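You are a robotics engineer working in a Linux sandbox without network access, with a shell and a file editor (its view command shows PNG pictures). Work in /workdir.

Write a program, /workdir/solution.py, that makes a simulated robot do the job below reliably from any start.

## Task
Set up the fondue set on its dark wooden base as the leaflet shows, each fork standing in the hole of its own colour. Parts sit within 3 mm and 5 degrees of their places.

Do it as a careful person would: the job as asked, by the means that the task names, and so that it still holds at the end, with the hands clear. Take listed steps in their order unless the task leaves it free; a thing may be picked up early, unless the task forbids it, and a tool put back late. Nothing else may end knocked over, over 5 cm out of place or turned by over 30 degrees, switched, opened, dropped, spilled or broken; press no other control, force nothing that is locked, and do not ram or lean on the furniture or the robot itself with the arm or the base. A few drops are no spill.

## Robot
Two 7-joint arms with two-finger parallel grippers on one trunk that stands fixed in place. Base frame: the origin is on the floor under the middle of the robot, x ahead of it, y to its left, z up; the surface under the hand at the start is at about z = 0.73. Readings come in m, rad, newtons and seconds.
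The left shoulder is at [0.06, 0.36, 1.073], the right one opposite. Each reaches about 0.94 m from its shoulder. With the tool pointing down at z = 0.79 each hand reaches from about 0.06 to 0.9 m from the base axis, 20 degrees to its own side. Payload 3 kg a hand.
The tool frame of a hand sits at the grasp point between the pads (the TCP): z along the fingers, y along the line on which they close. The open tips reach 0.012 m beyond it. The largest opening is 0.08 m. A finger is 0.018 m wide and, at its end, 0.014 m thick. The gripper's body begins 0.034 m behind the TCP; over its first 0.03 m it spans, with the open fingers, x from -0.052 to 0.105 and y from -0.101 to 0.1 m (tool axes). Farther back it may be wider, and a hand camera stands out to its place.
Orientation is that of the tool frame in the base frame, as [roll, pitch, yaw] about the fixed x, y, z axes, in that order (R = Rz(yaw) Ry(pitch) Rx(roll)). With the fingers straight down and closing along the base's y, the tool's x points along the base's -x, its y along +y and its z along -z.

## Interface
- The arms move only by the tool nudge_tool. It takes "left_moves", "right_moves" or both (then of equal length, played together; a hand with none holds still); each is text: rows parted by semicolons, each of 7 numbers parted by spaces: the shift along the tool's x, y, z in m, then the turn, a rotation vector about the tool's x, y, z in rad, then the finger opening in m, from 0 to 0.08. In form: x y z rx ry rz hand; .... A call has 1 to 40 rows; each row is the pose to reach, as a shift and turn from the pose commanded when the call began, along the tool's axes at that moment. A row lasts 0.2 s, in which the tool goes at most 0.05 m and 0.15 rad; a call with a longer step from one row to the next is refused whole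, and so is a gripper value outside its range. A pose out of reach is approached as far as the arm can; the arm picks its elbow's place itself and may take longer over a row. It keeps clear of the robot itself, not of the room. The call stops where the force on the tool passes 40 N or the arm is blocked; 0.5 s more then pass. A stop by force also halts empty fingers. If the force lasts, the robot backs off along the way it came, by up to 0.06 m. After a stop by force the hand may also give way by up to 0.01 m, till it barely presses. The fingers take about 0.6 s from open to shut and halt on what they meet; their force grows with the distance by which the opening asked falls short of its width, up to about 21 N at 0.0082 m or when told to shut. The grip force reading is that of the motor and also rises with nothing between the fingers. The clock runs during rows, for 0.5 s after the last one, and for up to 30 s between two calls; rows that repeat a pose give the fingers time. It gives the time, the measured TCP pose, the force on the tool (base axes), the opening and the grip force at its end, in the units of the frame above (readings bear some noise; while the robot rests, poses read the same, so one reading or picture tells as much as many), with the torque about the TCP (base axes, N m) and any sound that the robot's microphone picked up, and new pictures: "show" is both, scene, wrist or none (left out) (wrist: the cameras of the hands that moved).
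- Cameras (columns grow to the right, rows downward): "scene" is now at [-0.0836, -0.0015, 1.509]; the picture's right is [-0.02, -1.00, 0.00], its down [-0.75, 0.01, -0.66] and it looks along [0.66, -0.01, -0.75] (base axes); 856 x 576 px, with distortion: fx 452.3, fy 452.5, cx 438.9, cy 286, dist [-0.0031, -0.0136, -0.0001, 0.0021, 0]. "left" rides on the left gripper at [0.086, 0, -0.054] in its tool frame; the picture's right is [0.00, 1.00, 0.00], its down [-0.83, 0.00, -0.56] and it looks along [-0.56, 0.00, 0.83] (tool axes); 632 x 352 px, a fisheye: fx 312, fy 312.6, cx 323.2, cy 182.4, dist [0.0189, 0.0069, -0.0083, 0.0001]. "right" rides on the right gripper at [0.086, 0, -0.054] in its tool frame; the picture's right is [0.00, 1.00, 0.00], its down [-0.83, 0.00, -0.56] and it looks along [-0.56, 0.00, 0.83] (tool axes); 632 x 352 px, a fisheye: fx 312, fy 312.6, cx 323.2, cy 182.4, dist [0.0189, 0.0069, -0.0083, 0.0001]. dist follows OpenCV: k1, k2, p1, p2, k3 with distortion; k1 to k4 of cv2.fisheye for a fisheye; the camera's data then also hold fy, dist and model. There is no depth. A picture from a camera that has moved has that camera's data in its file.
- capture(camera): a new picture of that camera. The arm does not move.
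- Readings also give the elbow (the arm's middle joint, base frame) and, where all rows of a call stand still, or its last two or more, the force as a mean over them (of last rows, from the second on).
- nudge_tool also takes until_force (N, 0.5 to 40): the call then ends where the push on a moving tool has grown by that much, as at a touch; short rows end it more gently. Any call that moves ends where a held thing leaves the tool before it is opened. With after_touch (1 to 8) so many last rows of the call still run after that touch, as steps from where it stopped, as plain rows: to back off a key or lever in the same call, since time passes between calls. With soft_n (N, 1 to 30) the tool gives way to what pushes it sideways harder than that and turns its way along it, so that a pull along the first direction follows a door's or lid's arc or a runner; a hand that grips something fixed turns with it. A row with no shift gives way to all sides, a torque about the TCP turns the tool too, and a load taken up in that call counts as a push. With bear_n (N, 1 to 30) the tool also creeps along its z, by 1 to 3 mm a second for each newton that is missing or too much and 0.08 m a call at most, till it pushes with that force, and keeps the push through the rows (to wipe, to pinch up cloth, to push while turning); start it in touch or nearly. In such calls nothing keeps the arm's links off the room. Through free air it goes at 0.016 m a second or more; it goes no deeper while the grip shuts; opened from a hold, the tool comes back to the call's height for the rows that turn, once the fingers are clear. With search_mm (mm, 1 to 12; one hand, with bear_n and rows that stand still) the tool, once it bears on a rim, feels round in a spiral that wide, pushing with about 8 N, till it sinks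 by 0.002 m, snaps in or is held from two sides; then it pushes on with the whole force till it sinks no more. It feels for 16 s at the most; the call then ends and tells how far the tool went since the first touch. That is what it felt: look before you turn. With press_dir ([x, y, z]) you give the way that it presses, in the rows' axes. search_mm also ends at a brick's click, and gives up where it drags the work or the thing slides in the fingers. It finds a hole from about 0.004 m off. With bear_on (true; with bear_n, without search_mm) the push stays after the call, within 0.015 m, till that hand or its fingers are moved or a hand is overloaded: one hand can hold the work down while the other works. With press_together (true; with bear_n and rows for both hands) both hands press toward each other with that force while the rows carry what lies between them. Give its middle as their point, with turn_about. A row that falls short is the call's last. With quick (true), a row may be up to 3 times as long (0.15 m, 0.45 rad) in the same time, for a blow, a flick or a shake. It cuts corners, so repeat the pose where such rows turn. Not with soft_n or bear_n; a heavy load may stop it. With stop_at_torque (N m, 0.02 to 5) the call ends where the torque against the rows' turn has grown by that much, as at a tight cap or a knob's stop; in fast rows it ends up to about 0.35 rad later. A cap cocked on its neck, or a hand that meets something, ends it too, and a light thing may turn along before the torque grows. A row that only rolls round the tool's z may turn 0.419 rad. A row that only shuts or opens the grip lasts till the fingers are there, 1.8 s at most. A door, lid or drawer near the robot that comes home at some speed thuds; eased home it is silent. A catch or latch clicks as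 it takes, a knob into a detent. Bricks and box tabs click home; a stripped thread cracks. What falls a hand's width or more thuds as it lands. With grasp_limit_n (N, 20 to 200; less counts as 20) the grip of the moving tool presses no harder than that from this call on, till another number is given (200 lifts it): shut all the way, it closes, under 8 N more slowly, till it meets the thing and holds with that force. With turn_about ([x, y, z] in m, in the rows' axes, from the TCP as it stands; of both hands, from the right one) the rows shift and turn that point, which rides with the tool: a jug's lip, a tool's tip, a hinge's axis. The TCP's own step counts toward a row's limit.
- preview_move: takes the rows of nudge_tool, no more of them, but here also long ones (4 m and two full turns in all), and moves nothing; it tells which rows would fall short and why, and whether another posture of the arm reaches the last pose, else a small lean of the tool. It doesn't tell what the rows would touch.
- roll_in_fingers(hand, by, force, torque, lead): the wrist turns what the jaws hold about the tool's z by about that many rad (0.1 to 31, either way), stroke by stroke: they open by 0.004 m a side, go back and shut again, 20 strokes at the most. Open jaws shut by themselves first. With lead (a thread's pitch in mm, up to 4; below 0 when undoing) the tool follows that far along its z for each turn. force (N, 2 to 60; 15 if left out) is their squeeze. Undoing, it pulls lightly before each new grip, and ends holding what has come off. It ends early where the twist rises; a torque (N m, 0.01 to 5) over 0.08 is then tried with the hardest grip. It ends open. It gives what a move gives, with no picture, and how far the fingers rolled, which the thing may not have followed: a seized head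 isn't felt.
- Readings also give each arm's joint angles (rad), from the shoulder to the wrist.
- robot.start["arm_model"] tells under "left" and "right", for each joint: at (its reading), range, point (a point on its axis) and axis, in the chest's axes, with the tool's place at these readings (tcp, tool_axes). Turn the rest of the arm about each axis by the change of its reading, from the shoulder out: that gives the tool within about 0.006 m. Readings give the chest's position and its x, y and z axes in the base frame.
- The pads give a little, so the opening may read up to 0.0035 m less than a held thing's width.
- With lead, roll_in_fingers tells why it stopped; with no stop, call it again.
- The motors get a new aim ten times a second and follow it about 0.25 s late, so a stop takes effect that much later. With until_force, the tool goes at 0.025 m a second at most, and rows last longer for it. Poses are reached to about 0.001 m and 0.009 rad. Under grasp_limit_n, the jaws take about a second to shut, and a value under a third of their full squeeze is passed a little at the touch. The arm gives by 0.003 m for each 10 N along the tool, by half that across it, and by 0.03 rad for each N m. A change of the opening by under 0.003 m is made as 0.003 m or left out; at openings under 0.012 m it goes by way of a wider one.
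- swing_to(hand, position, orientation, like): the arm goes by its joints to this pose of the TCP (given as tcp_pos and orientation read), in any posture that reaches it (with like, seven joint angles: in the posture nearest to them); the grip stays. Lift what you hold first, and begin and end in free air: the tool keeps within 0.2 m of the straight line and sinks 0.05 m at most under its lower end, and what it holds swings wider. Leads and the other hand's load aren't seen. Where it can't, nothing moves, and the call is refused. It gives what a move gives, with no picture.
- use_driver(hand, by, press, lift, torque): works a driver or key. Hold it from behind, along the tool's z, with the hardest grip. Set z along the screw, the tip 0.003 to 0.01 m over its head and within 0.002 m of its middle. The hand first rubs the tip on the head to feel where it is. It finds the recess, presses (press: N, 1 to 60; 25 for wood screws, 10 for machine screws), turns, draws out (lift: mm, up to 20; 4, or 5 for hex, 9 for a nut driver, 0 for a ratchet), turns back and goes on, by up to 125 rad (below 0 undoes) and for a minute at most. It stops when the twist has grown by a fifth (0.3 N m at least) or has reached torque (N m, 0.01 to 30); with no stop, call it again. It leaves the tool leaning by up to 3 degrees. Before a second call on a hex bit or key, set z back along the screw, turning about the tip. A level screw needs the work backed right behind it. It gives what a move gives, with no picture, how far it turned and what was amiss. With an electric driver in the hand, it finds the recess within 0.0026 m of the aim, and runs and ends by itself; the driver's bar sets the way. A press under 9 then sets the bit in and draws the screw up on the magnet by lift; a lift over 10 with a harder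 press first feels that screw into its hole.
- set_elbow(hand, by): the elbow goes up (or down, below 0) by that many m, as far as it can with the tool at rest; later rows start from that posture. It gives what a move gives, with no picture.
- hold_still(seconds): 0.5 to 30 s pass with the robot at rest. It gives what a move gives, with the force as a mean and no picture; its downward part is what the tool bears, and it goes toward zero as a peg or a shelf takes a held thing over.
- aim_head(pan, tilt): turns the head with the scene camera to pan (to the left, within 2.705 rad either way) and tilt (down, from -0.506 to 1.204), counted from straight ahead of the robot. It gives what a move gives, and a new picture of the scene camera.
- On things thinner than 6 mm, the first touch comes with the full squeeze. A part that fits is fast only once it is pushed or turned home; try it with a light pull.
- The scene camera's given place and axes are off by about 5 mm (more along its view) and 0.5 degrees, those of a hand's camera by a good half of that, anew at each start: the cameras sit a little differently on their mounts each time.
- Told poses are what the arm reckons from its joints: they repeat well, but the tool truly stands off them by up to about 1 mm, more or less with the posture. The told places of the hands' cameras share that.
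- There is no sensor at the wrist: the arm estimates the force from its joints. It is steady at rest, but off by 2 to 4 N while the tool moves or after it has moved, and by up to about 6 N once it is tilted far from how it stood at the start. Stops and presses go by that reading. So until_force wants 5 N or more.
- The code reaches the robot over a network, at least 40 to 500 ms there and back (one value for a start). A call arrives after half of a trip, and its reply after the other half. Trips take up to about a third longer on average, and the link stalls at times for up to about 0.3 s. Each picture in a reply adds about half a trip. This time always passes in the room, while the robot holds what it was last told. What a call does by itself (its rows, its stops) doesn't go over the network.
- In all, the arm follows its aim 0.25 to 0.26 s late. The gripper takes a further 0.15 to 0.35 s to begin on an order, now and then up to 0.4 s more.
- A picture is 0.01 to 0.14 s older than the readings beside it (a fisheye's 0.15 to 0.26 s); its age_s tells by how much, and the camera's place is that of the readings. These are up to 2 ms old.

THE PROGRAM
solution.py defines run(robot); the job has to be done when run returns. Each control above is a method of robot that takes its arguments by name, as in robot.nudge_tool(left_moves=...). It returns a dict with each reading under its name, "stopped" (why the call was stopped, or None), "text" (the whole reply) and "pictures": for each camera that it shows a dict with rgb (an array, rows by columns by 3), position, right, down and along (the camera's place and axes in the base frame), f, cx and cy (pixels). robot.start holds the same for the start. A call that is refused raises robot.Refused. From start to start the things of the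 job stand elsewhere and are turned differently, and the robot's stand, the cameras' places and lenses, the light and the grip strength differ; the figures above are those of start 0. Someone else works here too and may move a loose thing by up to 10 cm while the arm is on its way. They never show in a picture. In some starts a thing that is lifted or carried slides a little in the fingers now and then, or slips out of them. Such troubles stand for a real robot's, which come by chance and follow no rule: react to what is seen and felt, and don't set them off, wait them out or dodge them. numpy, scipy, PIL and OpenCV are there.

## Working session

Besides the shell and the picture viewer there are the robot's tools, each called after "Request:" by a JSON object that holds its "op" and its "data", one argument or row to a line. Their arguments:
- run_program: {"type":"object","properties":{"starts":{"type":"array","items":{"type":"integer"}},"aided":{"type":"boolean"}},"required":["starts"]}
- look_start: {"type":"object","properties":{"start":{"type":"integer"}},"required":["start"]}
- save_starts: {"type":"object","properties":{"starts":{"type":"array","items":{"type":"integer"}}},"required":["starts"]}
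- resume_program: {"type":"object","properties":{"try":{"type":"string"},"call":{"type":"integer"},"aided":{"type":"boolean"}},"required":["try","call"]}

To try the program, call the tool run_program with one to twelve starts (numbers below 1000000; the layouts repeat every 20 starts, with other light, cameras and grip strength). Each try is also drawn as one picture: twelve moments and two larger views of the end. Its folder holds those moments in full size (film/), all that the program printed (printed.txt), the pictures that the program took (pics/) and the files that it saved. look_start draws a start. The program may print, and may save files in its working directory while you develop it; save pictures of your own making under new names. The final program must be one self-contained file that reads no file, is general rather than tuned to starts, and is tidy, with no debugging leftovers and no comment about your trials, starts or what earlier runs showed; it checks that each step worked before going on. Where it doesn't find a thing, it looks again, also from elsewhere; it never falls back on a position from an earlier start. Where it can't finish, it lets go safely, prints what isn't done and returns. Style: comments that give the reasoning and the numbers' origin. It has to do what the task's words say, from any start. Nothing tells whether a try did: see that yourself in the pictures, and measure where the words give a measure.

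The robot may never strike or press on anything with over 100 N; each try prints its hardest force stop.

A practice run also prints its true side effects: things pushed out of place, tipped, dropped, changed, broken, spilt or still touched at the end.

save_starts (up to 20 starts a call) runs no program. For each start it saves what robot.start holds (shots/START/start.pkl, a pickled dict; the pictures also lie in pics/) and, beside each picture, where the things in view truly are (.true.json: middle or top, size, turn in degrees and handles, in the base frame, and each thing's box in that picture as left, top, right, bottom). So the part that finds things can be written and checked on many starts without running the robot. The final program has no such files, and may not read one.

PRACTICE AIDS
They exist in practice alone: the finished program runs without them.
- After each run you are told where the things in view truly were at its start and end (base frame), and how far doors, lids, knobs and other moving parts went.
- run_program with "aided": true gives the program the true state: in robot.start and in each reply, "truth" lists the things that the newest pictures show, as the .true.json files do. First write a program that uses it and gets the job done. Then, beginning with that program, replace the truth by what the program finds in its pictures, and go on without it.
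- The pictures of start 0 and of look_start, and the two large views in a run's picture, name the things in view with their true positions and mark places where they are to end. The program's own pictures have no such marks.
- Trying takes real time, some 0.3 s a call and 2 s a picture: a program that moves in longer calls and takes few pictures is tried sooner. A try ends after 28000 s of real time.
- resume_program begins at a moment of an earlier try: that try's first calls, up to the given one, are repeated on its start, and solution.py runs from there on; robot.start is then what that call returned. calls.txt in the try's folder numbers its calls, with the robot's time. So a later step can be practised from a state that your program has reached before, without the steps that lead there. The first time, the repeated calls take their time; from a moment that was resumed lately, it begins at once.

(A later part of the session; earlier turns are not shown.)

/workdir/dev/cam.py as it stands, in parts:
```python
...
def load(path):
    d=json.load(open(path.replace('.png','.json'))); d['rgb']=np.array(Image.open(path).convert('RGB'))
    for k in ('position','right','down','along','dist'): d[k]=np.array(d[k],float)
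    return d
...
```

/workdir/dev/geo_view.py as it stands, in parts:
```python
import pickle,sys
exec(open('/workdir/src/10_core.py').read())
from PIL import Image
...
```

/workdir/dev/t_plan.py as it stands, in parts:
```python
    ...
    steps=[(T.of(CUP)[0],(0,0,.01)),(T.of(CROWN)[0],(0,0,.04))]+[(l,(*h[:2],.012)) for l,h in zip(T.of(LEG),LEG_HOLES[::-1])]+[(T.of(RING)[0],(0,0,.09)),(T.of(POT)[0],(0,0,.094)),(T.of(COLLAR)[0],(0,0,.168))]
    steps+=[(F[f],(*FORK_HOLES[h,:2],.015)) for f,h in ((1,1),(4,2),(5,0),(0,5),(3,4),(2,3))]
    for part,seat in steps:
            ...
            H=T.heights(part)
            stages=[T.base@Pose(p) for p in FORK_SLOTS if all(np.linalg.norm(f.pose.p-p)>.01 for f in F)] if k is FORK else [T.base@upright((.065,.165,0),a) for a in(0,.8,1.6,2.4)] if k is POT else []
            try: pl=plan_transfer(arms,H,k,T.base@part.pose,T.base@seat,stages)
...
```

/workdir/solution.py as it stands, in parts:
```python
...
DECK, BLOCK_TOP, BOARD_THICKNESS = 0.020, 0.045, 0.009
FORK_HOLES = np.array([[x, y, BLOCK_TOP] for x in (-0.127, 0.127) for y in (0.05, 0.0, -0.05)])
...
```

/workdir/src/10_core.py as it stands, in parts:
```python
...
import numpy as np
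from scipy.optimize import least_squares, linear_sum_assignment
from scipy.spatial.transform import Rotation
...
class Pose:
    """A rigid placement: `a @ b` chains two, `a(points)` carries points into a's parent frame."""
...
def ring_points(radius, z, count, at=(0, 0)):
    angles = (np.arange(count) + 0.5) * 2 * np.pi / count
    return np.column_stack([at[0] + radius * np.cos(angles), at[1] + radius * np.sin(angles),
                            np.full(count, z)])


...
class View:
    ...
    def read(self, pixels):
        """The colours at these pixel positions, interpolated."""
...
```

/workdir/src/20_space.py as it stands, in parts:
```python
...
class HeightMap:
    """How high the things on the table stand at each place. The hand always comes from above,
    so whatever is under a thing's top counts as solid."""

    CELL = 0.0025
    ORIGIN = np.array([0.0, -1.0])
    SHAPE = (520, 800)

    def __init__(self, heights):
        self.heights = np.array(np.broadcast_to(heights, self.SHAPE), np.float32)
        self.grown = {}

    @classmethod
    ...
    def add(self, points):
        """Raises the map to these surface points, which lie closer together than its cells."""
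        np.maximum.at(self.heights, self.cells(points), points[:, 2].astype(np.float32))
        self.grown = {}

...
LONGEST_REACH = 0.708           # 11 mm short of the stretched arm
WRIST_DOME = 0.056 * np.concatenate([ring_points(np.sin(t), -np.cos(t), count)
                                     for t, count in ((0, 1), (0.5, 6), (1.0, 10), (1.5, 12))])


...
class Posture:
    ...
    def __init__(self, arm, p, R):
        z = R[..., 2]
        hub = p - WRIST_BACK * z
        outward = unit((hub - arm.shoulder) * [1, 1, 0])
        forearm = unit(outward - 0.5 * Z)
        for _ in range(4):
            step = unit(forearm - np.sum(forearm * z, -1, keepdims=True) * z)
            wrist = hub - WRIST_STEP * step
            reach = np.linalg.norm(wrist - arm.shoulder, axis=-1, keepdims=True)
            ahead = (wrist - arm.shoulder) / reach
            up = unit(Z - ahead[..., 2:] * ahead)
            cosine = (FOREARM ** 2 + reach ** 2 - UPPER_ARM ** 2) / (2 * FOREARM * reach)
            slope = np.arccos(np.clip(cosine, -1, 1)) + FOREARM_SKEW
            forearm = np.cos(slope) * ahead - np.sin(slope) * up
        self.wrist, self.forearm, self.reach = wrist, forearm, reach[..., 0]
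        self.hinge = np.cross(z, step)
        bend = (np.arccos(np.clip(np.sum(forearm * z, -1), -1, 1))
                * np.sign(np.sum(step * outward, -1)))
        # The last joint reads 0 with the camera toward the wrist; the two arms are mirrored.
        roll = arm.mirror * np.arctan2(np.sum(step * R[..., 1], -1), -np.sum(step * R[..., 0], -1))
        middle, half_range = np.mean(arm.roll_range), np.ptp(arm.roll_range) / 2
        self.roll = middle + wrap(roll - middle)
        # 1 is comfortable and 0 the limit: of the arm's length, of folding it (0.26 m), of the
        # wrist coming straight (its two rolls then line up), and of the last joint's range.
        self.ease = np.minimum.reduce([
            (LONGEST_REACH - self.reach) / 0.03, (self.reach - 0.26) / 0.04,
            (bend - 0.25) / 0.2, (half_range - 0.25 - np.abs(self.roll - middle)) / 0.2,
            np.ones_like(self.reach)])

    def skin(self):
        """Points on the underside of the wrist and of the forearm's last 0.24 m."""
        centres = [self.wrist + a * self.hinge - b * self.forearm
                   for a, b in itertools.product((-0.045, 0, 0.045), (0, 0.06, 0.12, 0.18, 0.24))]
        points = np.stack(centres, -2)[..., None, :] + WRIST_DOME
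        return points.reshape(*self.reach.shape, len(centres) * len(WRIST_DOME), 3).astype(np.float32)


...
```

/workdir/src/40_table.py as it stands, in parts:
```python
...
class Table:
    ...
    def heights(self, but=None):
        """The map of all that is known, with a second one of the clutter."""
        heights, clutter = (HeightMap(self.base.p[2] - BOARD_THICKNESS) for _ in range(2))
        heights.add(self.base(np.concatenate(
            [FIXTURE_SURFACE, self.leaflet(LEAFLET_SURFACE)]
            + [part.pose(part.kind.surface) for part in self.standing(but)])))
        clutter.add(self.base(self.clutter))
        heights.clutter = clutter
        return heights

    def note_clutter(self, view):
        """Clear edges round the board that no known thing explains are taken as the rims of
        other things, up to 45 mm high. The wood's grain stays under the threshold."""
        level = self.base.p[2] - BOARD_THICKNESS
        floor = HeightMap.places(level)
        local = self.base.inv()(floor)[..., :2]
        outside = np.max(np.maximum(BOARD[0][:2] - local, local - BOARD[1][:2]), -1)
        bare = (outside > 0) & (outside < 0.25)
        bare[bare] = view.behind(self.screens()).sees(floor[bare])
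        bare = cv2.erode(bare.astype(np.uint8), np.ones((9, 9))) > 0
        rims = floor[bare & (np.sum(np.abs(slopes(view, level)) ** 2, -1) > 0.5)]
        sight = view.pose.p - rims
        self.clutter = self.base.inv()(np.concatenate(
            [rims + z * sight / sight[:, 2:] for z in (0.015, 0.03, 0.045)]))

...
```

View /tmp/a.png

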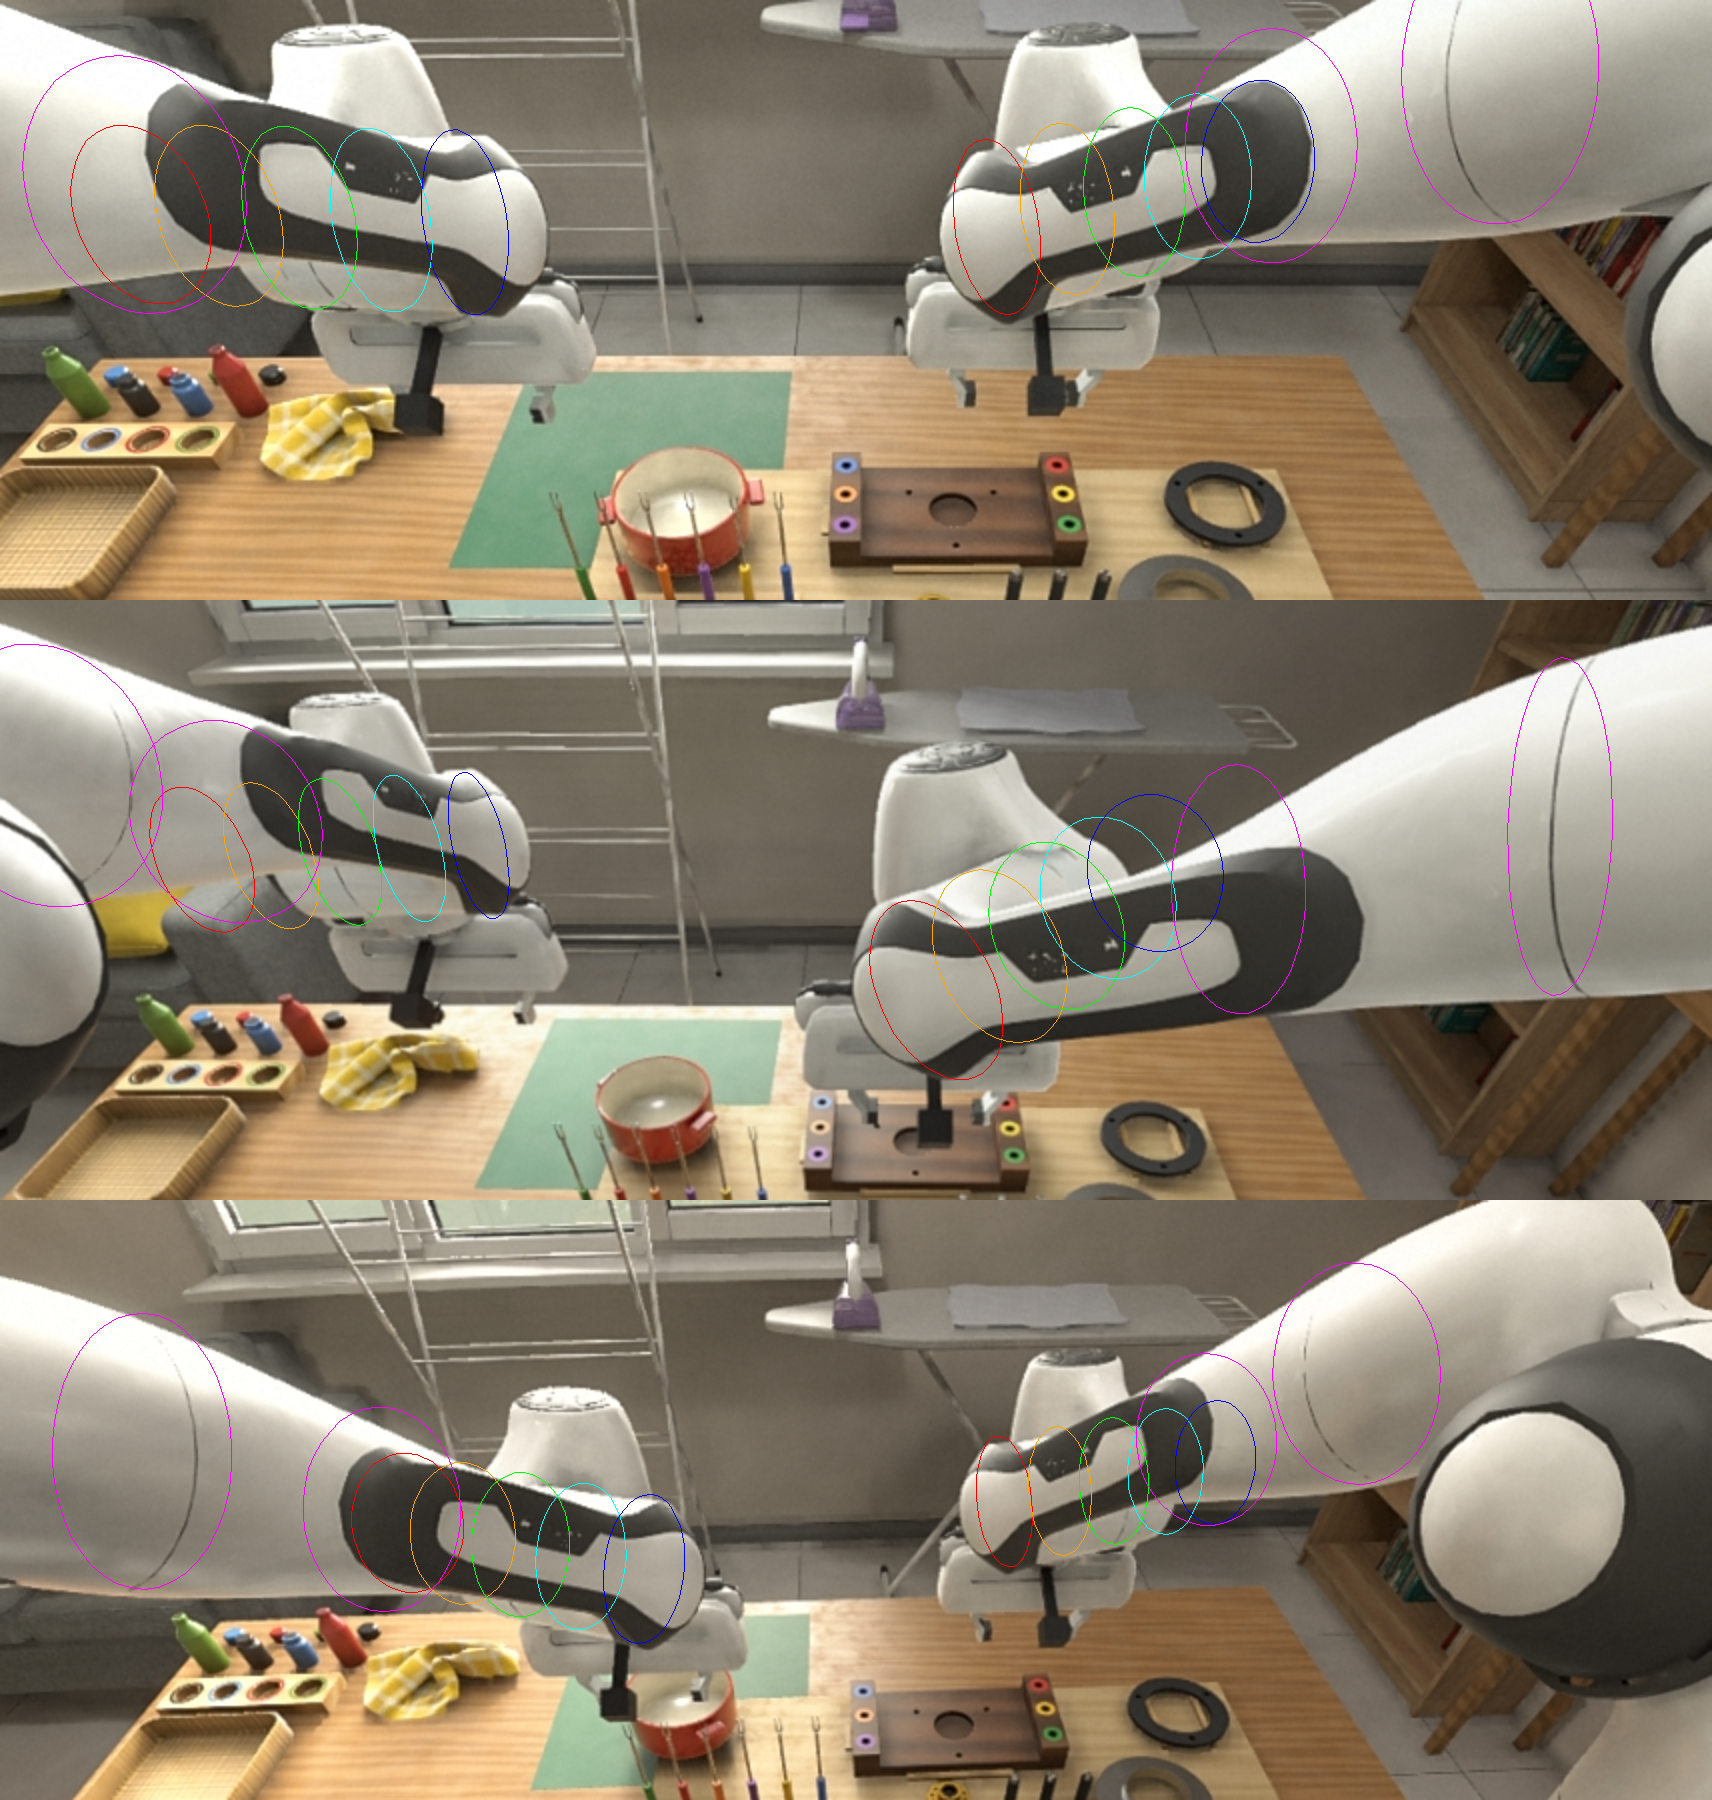

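```bash
cd /workdir && python - <<'EOF'
import re
p='src/20_space.py'; s=open(p).read()
s=s.replace('''WRIST_DOME = 0.056 * np.concatenate([ring_points(np.sin(t), -np.cos(t), count)
                                     for t, count in ((0, 1), (0.5, 6), (1.0, 10), (1.5, 12))])
''','''# Wrist and forearm, as the head camera shows them, are covered by balls of 52 mm radius. Their
# centres: (along the wrist's hinge toward the other arm, back along the forearm).
WRIST_BALLS = ((0, 0), (0.04, 0), (0.08, 0), (0.075, 0.06), (0.055, 0.12), (0.02, 0.18), (0, 0.24))
WRIST_DOME = 0.052 * np.concatenate([ring_points(np.sin(t), -np.cos(t), count)
                                     for t, count in ((0, 1), (0.5, 6), (1.0, 10), (1.5, 12))])
''')
s=s.replace('self.hinge = np.cross(z, step)','self.hinge = -arm.mirror * np.cross(z, step)')
s=s.replace('''        centres = [self.wrist + a * self.hinge - b * self.forearm
                   for a, b in itertools.product((-0.045, 0, 0.045), (0, 0.06, 0.12, 0.18, 0.24))]
''','''        centres = [self.wrist + a * self.hinge - b * self.forearm for a, b in WRIST_BALLS]
''')
s=s.replace('''    so whatever is under a thing's top counts as solid."""
''','''    so whatever is under a thing's top counts as solid. `clutter` is a second such map, of things
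    whose heights are only guessed."""
''')
s=s.replace('''    def __init__(self, heights):
        self.heights = np.array(np.broadcast_to(heights, self.SHAPE), np.float32)
        self.grown = {}
''','''    def __init__(self, level, clutter=None):
        self.heights = np.full(self.SHAPE, level, np.float32)
        self.clutter = clutter or self
        self.grown = {}
''')
open(p,'w').write(s)
p='src/40_table.py'; s=open(p).read()
s=s.replace('''        """The map of all that is known, with a second one of the clutter."""
        heights, clutter = (HeightMap(self.base.p[2] - BOARD_THICKNESS) for _ in range(2))
''','''        level = self.base.p[2] - BOARD_THICKNESS
        heights = HeightMap(level, HeightMap(level))
''')
s=s.replace('''        clutter.add(self.base(self.clutter))
        heights.clutter = clutter
''','''        heights.clutter.add(self.base(self.clutter))
''')
open(p,'w').write(s)
p='src/10_core.py'; s=open(p).read()
s=s.replace('import least_squares, linear_sum_assignment','import linear_sum_assignment')
open(p,'w').write(s)
p='dev/t_plan.py'; s=open(p).read()
s=s.replace('((1,1),(4,2),(5,0),(0,5),(3,4),(2,3))','(((4,2),(1,1),(5,0),(0,5),(3,4),(2,3)) if n!=4 else ((5,0),(1,1),(4,2),(2,3),(3,4),(0,5)))')
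s=s.replace("stages=[T.base@Pose(p) for p in FORK_SLOTS if all(np.linalg.norm(f.pose.p-p)>.01 for f in F)]","stages=[T.base@Pose(p) for p in [*FORK_SLOTS,*(FORK_HOLES[:3]-.03*Z)] if all(np.linalg.norm(f.pose.p-p)>.01 for f in F)]")
open(p,'w').write(s)
EOF
(python dev/t_plan.py "[4,8,16,19]" & python dev/t_plan.py "[0,6,15,2]"; wait)
```

```text
4 [573.  50.] cup L1.0/8/4 crown NONE leg L1.0/0/4 leg L1.0/0/4 leg L1.0/0/4 rin L0.9/15/12 pot L1.0/0/12 col L1.0/0/19 for R0.3/8/17 for R0.3/0/21 for R0.3/0/6 for R0.7/0/6 for R1.0/0/6 for R1.0/0/6 7s
0 [ 677. -100.] cup R1.0/8/6 cro R1.0/8/6 leg R1.0/8/6 leg R1.0/8/4 leg R1.0/8/4 rin R1.0/0/12 pot L1.0/0/12 col R1.0/8/19 for R0.3/0/21 for R0.3/0/6 for L1.0/30/6 for L1.0/0/6 for L0.7/0/6 for L1.0/0/6 8s
8 [ 777. -100.] cup R1.0/15/6 cro R1.0/15/9 leg R1.0/15/4 leg R1.0/8/4 leg R1.0/0/4 rin R0.2/15/12 pot L1.0/23/12 col R1.0/0/19 for R0.3/30/21 for R0.3/0/6 for* L0.3/0/5 for R0.3/0/6 for L1.0/30/6 for L0.6/15/6 for L1.0/0/6 7s
6 [ 677. -200.] cup R0.3/8/21 cro R1.0/8/6 leg R1.0/8/6 leg R1.0/8/4 leg R1.0/8/4 rin R1.0/0/12 pot R1.0/0/12 col R1.0/8/19 for R0.3/0/21 for R0.3/0/6 for R1.0/0/6 for R1.0/0/6 for R0.7/0/6 for L1.0/0/6 7s
16 [777. -50.] cup R1.0/23/10 cro R1.0/8/6 leg R1.0/23/4 leg R1.0/8/4 leg R1.0/0/4 rin R0.2/15/12 pot L1.0/0/12 col R1.0/0/19 for* L0.3/38/10 for R1.0/15/6 for R0.3/8/6 for L0.7/38/6 for L1.0/23/6 for L0.7/8/6 for L1.0/0/6 6s
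15 [727. -50.] cup R1.0/30/9 cro R1.0/0/6 leg L1.0/8/8 leg R1.0/8/4 leg R1.0/0/4 rin R1.0/0/12 pot L1.0/15/12 col R1.0/8/19 for R0.2/30/21 for R0.3/0/6 for L1.0/30/6 for L1.0/8/6 for L0.7/0/6 for L1.0/0/6 7s
19 [ 677. -100.] cup R0.0/8/14 cro R1.0/8/6 leg R1.0/8/6 leg R1.0/8/4 leg R1.0/8/4 rin R1.0/0/12 pot L1.0/0/12 col R1.0/8/19 for R0.3/0/21 for R0.3/0/6 for L1.0/30/6 for L1.0/0/6 for L0.7/0/6 for L1.0/0/6 9s
2 [ 727. -150.] cup R0.7/15/15 cro R1.0/30/11 leg R1.0/0/6 leg R1.0/8/4 leg R1.0/8/4 rin R1.0/0/12 pot R1.0/15/12 col R1.0/8/19 for R0.3/0/21 for R0.3/0/6 for R0.9/15/6 for R1.0/15/6 for R0.7/0/6 for L1.0/0/6 7s
```

```bash
cd /workdir && ls runs runs/007_start0 && head -30 runs/007_start0/calls.txt | cut -c1-200; python - <<'EOF'
import pickle
s=pickle.load(open('/workdir/shots/0/start.pkl','rb')); print(s.keys()); print({k:(v if k!='rgb' else v.shape) for k,v in s['pictures']['left'].items()})
EOF
sed -n 1,60p dev/aided1.py | cut -c1-220
```

```text
runs:
002_start1
003_start4
004_start24
005_start24
006_start0
007_start0

runs/007_start0:
calls.txt
film
film.png
log.pkl
pics
printed.txt
solution.py
1 4.0 s nudge_tool
2 8.1 s nudge_tool
3 9.7 s nudge_tool
4 11.3 s nudge_tool
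5 13.1 s nudge_tool
6 15.4 s nudge_tool
7 18.1 s nudge_tool
8 24.8 s nudge_tool
9 26.2 s nudge_tool
10 28.2 s nudge_tool
11 46.2 s nudge_tool
12 48.5 s nudge_tool
13 50.5 s nudge_tool
14 52.5 s nudge_tool
15 55.9 s nudge_tool
16 58.0 s nudge_tool
17 59.6 s nudge_tool
18 61.6 s nudge_tool
19 63.9 s nudge_tool
20 66.6 s nudge_tool
21 69.7 s nudge_tool
22 71.0 s nudge_tool
23 73.4 s nudge_tool
24 75.4 s nudge_tool
25 77.6 s nudge_tool
26 79.6 s nudge_tool
27 83.3 s nudge_tool
28 85.5 s nudge_tool
29 87.1 s nudge_tool
30 89.1 s nudge_tool
dict_keys(['stopped', 'text', 'clock', 'left_tcp_pos', 'left_orientation', 'left_contact_force', 'left_torque', 'left_gripper_width', 'left_grasp_force', 'left_joint angles', 'left_elbow', 'right_tcp_pos', 'right_orientation', 'right_contact_force', 'right_torque', 'right_gripper_width', 'right_grasp_force', 'right_joint angles', 'right_elbow', 'chest position', 'chest axes', 'head pan, tilt', 'pictures', 'arm_model'])
{'position': array([0.4253, 0.3193, 1.0963]), 'right': array([-2.1e-03,  1.0e+00, -5.0e-04]), 'down': array([0.8265, 0.0019, 0.563 ]), 'along': array([ 5.630e-01,  8.000e-04, -8.266e-01]), 'f': 312.0, 'cx': 323.2, 'cy': 182.4, 'fy': 312.6, 'dist': array([ 0.0189,  0.0069, -0.0083,  0.0001]), 'model': 'fisheye', 'age_s': 0.23, 'rgb': (352, 632, 3)}
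import pickle
class Part:
    def __init__(s,kind,pose): s.kind,s.pose=kind,pose
TURNS=np.radians(np.arange(0,360,7.5))
class Job:
    def __init__(s,robot):
        s.robot=robot; s.arms=[Arm(robot,'left'),Arm(robot,'right')]; s.log=[]
        T=robot.start['truth']
        b=[t for t in T if t['name']=='pot ring'][0]; yaw=np.radians(b['yaw'])
        s.base=upright([*b['centre'][:2],0.739],yaw)@Pose([0.33,0.018,0])
        s.leaflet=s.base@upright([-0.2,0.327,-0.009],np.pi)
        K={'burner cup':CUP,'burner crown':CROWN,'stand leg':LEG,'pot ring':RING,'cheese pot':POT,'splash collar':COLLAR,'fondue fork':FORK}
        s.parts=[]
        for t in T:
            if t['name'] in K:
                k=K[t['name']]; R=rot(np.radians(t['yaw'])*Z)
                if t['tilt']>3: R=rot(s.base.R[:,0]*np.radians(t['tilt'])*(-1 if s.base.inv()(t['centre'])[1]>0.1 else 1))@R
                s.parts.append(Part(k,Pose(np.array(t['centre'])-R[:,2]*k.height/2,R)))
    def heights(s,skip=None):
        H=HeightMap(0.73); H.add(s.base(FIXTURES))
        g=box_top((-0.21,-0.097),(0.21,0.096,0)); g[:,2]=np.interp(g[:,1],[-0.097,0.02,0.026,0.096],[0.01,0.265,0.265,0.0]); H.add(s.leaflet(g))
        for p in s.parts:
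            if p is not skip: H.add(p.pose(p.kind.surface))
        return H
    def scores(s,arm,kind,pose,H,opening):
        G=[upright((0,0,0),a)@g for g in kind.grips() for a in TURNS]
        T=[pose@g for g in G]; p=np.array([t.p for t in T]); R=np.array([t.R for t in T])
        sc=Posture(arm,p,R).ease; ok=sc>0
        sc[ok]=np.minimum(sc[ok],arm.room(H,p[ok],R[ok],opening))
        sc[[not kind.can_grip_at(g) for g in G]]=-9
        return sc.reshape(-1,len(TURNS)),G
    def plan(s,part,seat):
        H=s.heights(part); k=part.kind; best=None; n=len(TURNS)
        for arm in s.arms:
            a,G=s.scores(arm,k,part.pose,H,k.opening); b,_=s.scores(arm,k,seat,H,k.grip_width+0.01)
            i,j=np.meshgrid(np.arange(n),np.arange(n),indexing='ij')
            allowed=np.abs(wrap(TURNS[j]-TURNS[i],k.period))<1e-3 if k.period else np.ones((n,n),bool)
            for gi,g in enumerate(k.grips()):
                lean=np.arccos(-g.axis[2])
                ya=np.array([np.abs(Posture(arm,(part.pose@x).p,(part.pose@x).R).roll) for x in G[gi*n:gi*n+n]]); yb=np.array([np.abs(Posture(arm,(seat@x).p,(seat@x).R).roll) for x in G[gi*n:gi*n+n]])
                m=np.minimum(a[gi][i],b[gi][j]); v=m+0.15*(a[gi][i]+b[gi][j])-0.5*lean-0.03*(ya[i]+yb[j]); v[~allowed]=-99
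                u=np.unravel_index(np.argmax(v),v.shape)
                if best is None or v[u]>best[0]: best=(v[u],a[gi][u[0]],b[gi][u[1]],arm,G[gi*n+u[0]],seat@upright((0,0,0),TURNS[u[1]]-TURNS[u[0]]),lean)
        print(k.name,'plan %.2f %.2f'%best[1:3],best[3].side,'lean %.0f'%np.degrees(best[6]))
        return best[3:6]
    def path(s,arm,A,B,top):
        def split(T):
            sw=swing(-Z,T.axis); L=sw.T@T.R@DOWN; return rotvec(sw),np.arctan2(L[1,0],L[0,0])
        (sa,ya),(sb,yb)=split(A),split(B)
        ra,rb=Posture(arm,A.p,A.R).roll,Posture(arm,B.p,B.R).roll
        bear=lambda T:np.arctan2(*(T.p-arm.shoulder)[1::-1])
        exp=-arm.mirror*(rb-ra)+bear(B)-bear(A); yb=ya+exp+wrap(yb-ya-exp)
        a=np.array([*A.p[:2],max(top,A.p[2])]); b=np.array([*B.p[:2],max(top,B.p[2])])
        out=[Pose(p,A.R) for p in np.linspace(A.p,a,int((a[2]-A.p[2])/0.025)+2)[1:]]
        n=int(max(np.linalg.norm(b-a)/0.03,(abs(yb-ya)+np.linalg.norm(sb-sa))/0.12))+1
        for t in np.arange(1,n+1)/n: out.append(Pose(a+t*(b-a),rot(sa+t*(sb-sa))@rot((ya+t*(yb-ya))*Z)@DOWN))
        return out+[Pose(p,B.R) for p in np.linspace(b,B.p,int((b[2]-B.p[2])/0.025)+2)[1:]]
    def travel(s,arm,goal,held=None,grip=None,**kw):
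        H=s.heights(held); best=None
        for top in np.arange(min(arm.aim.p[2],goal.p[2]),1.25,0.02):
```

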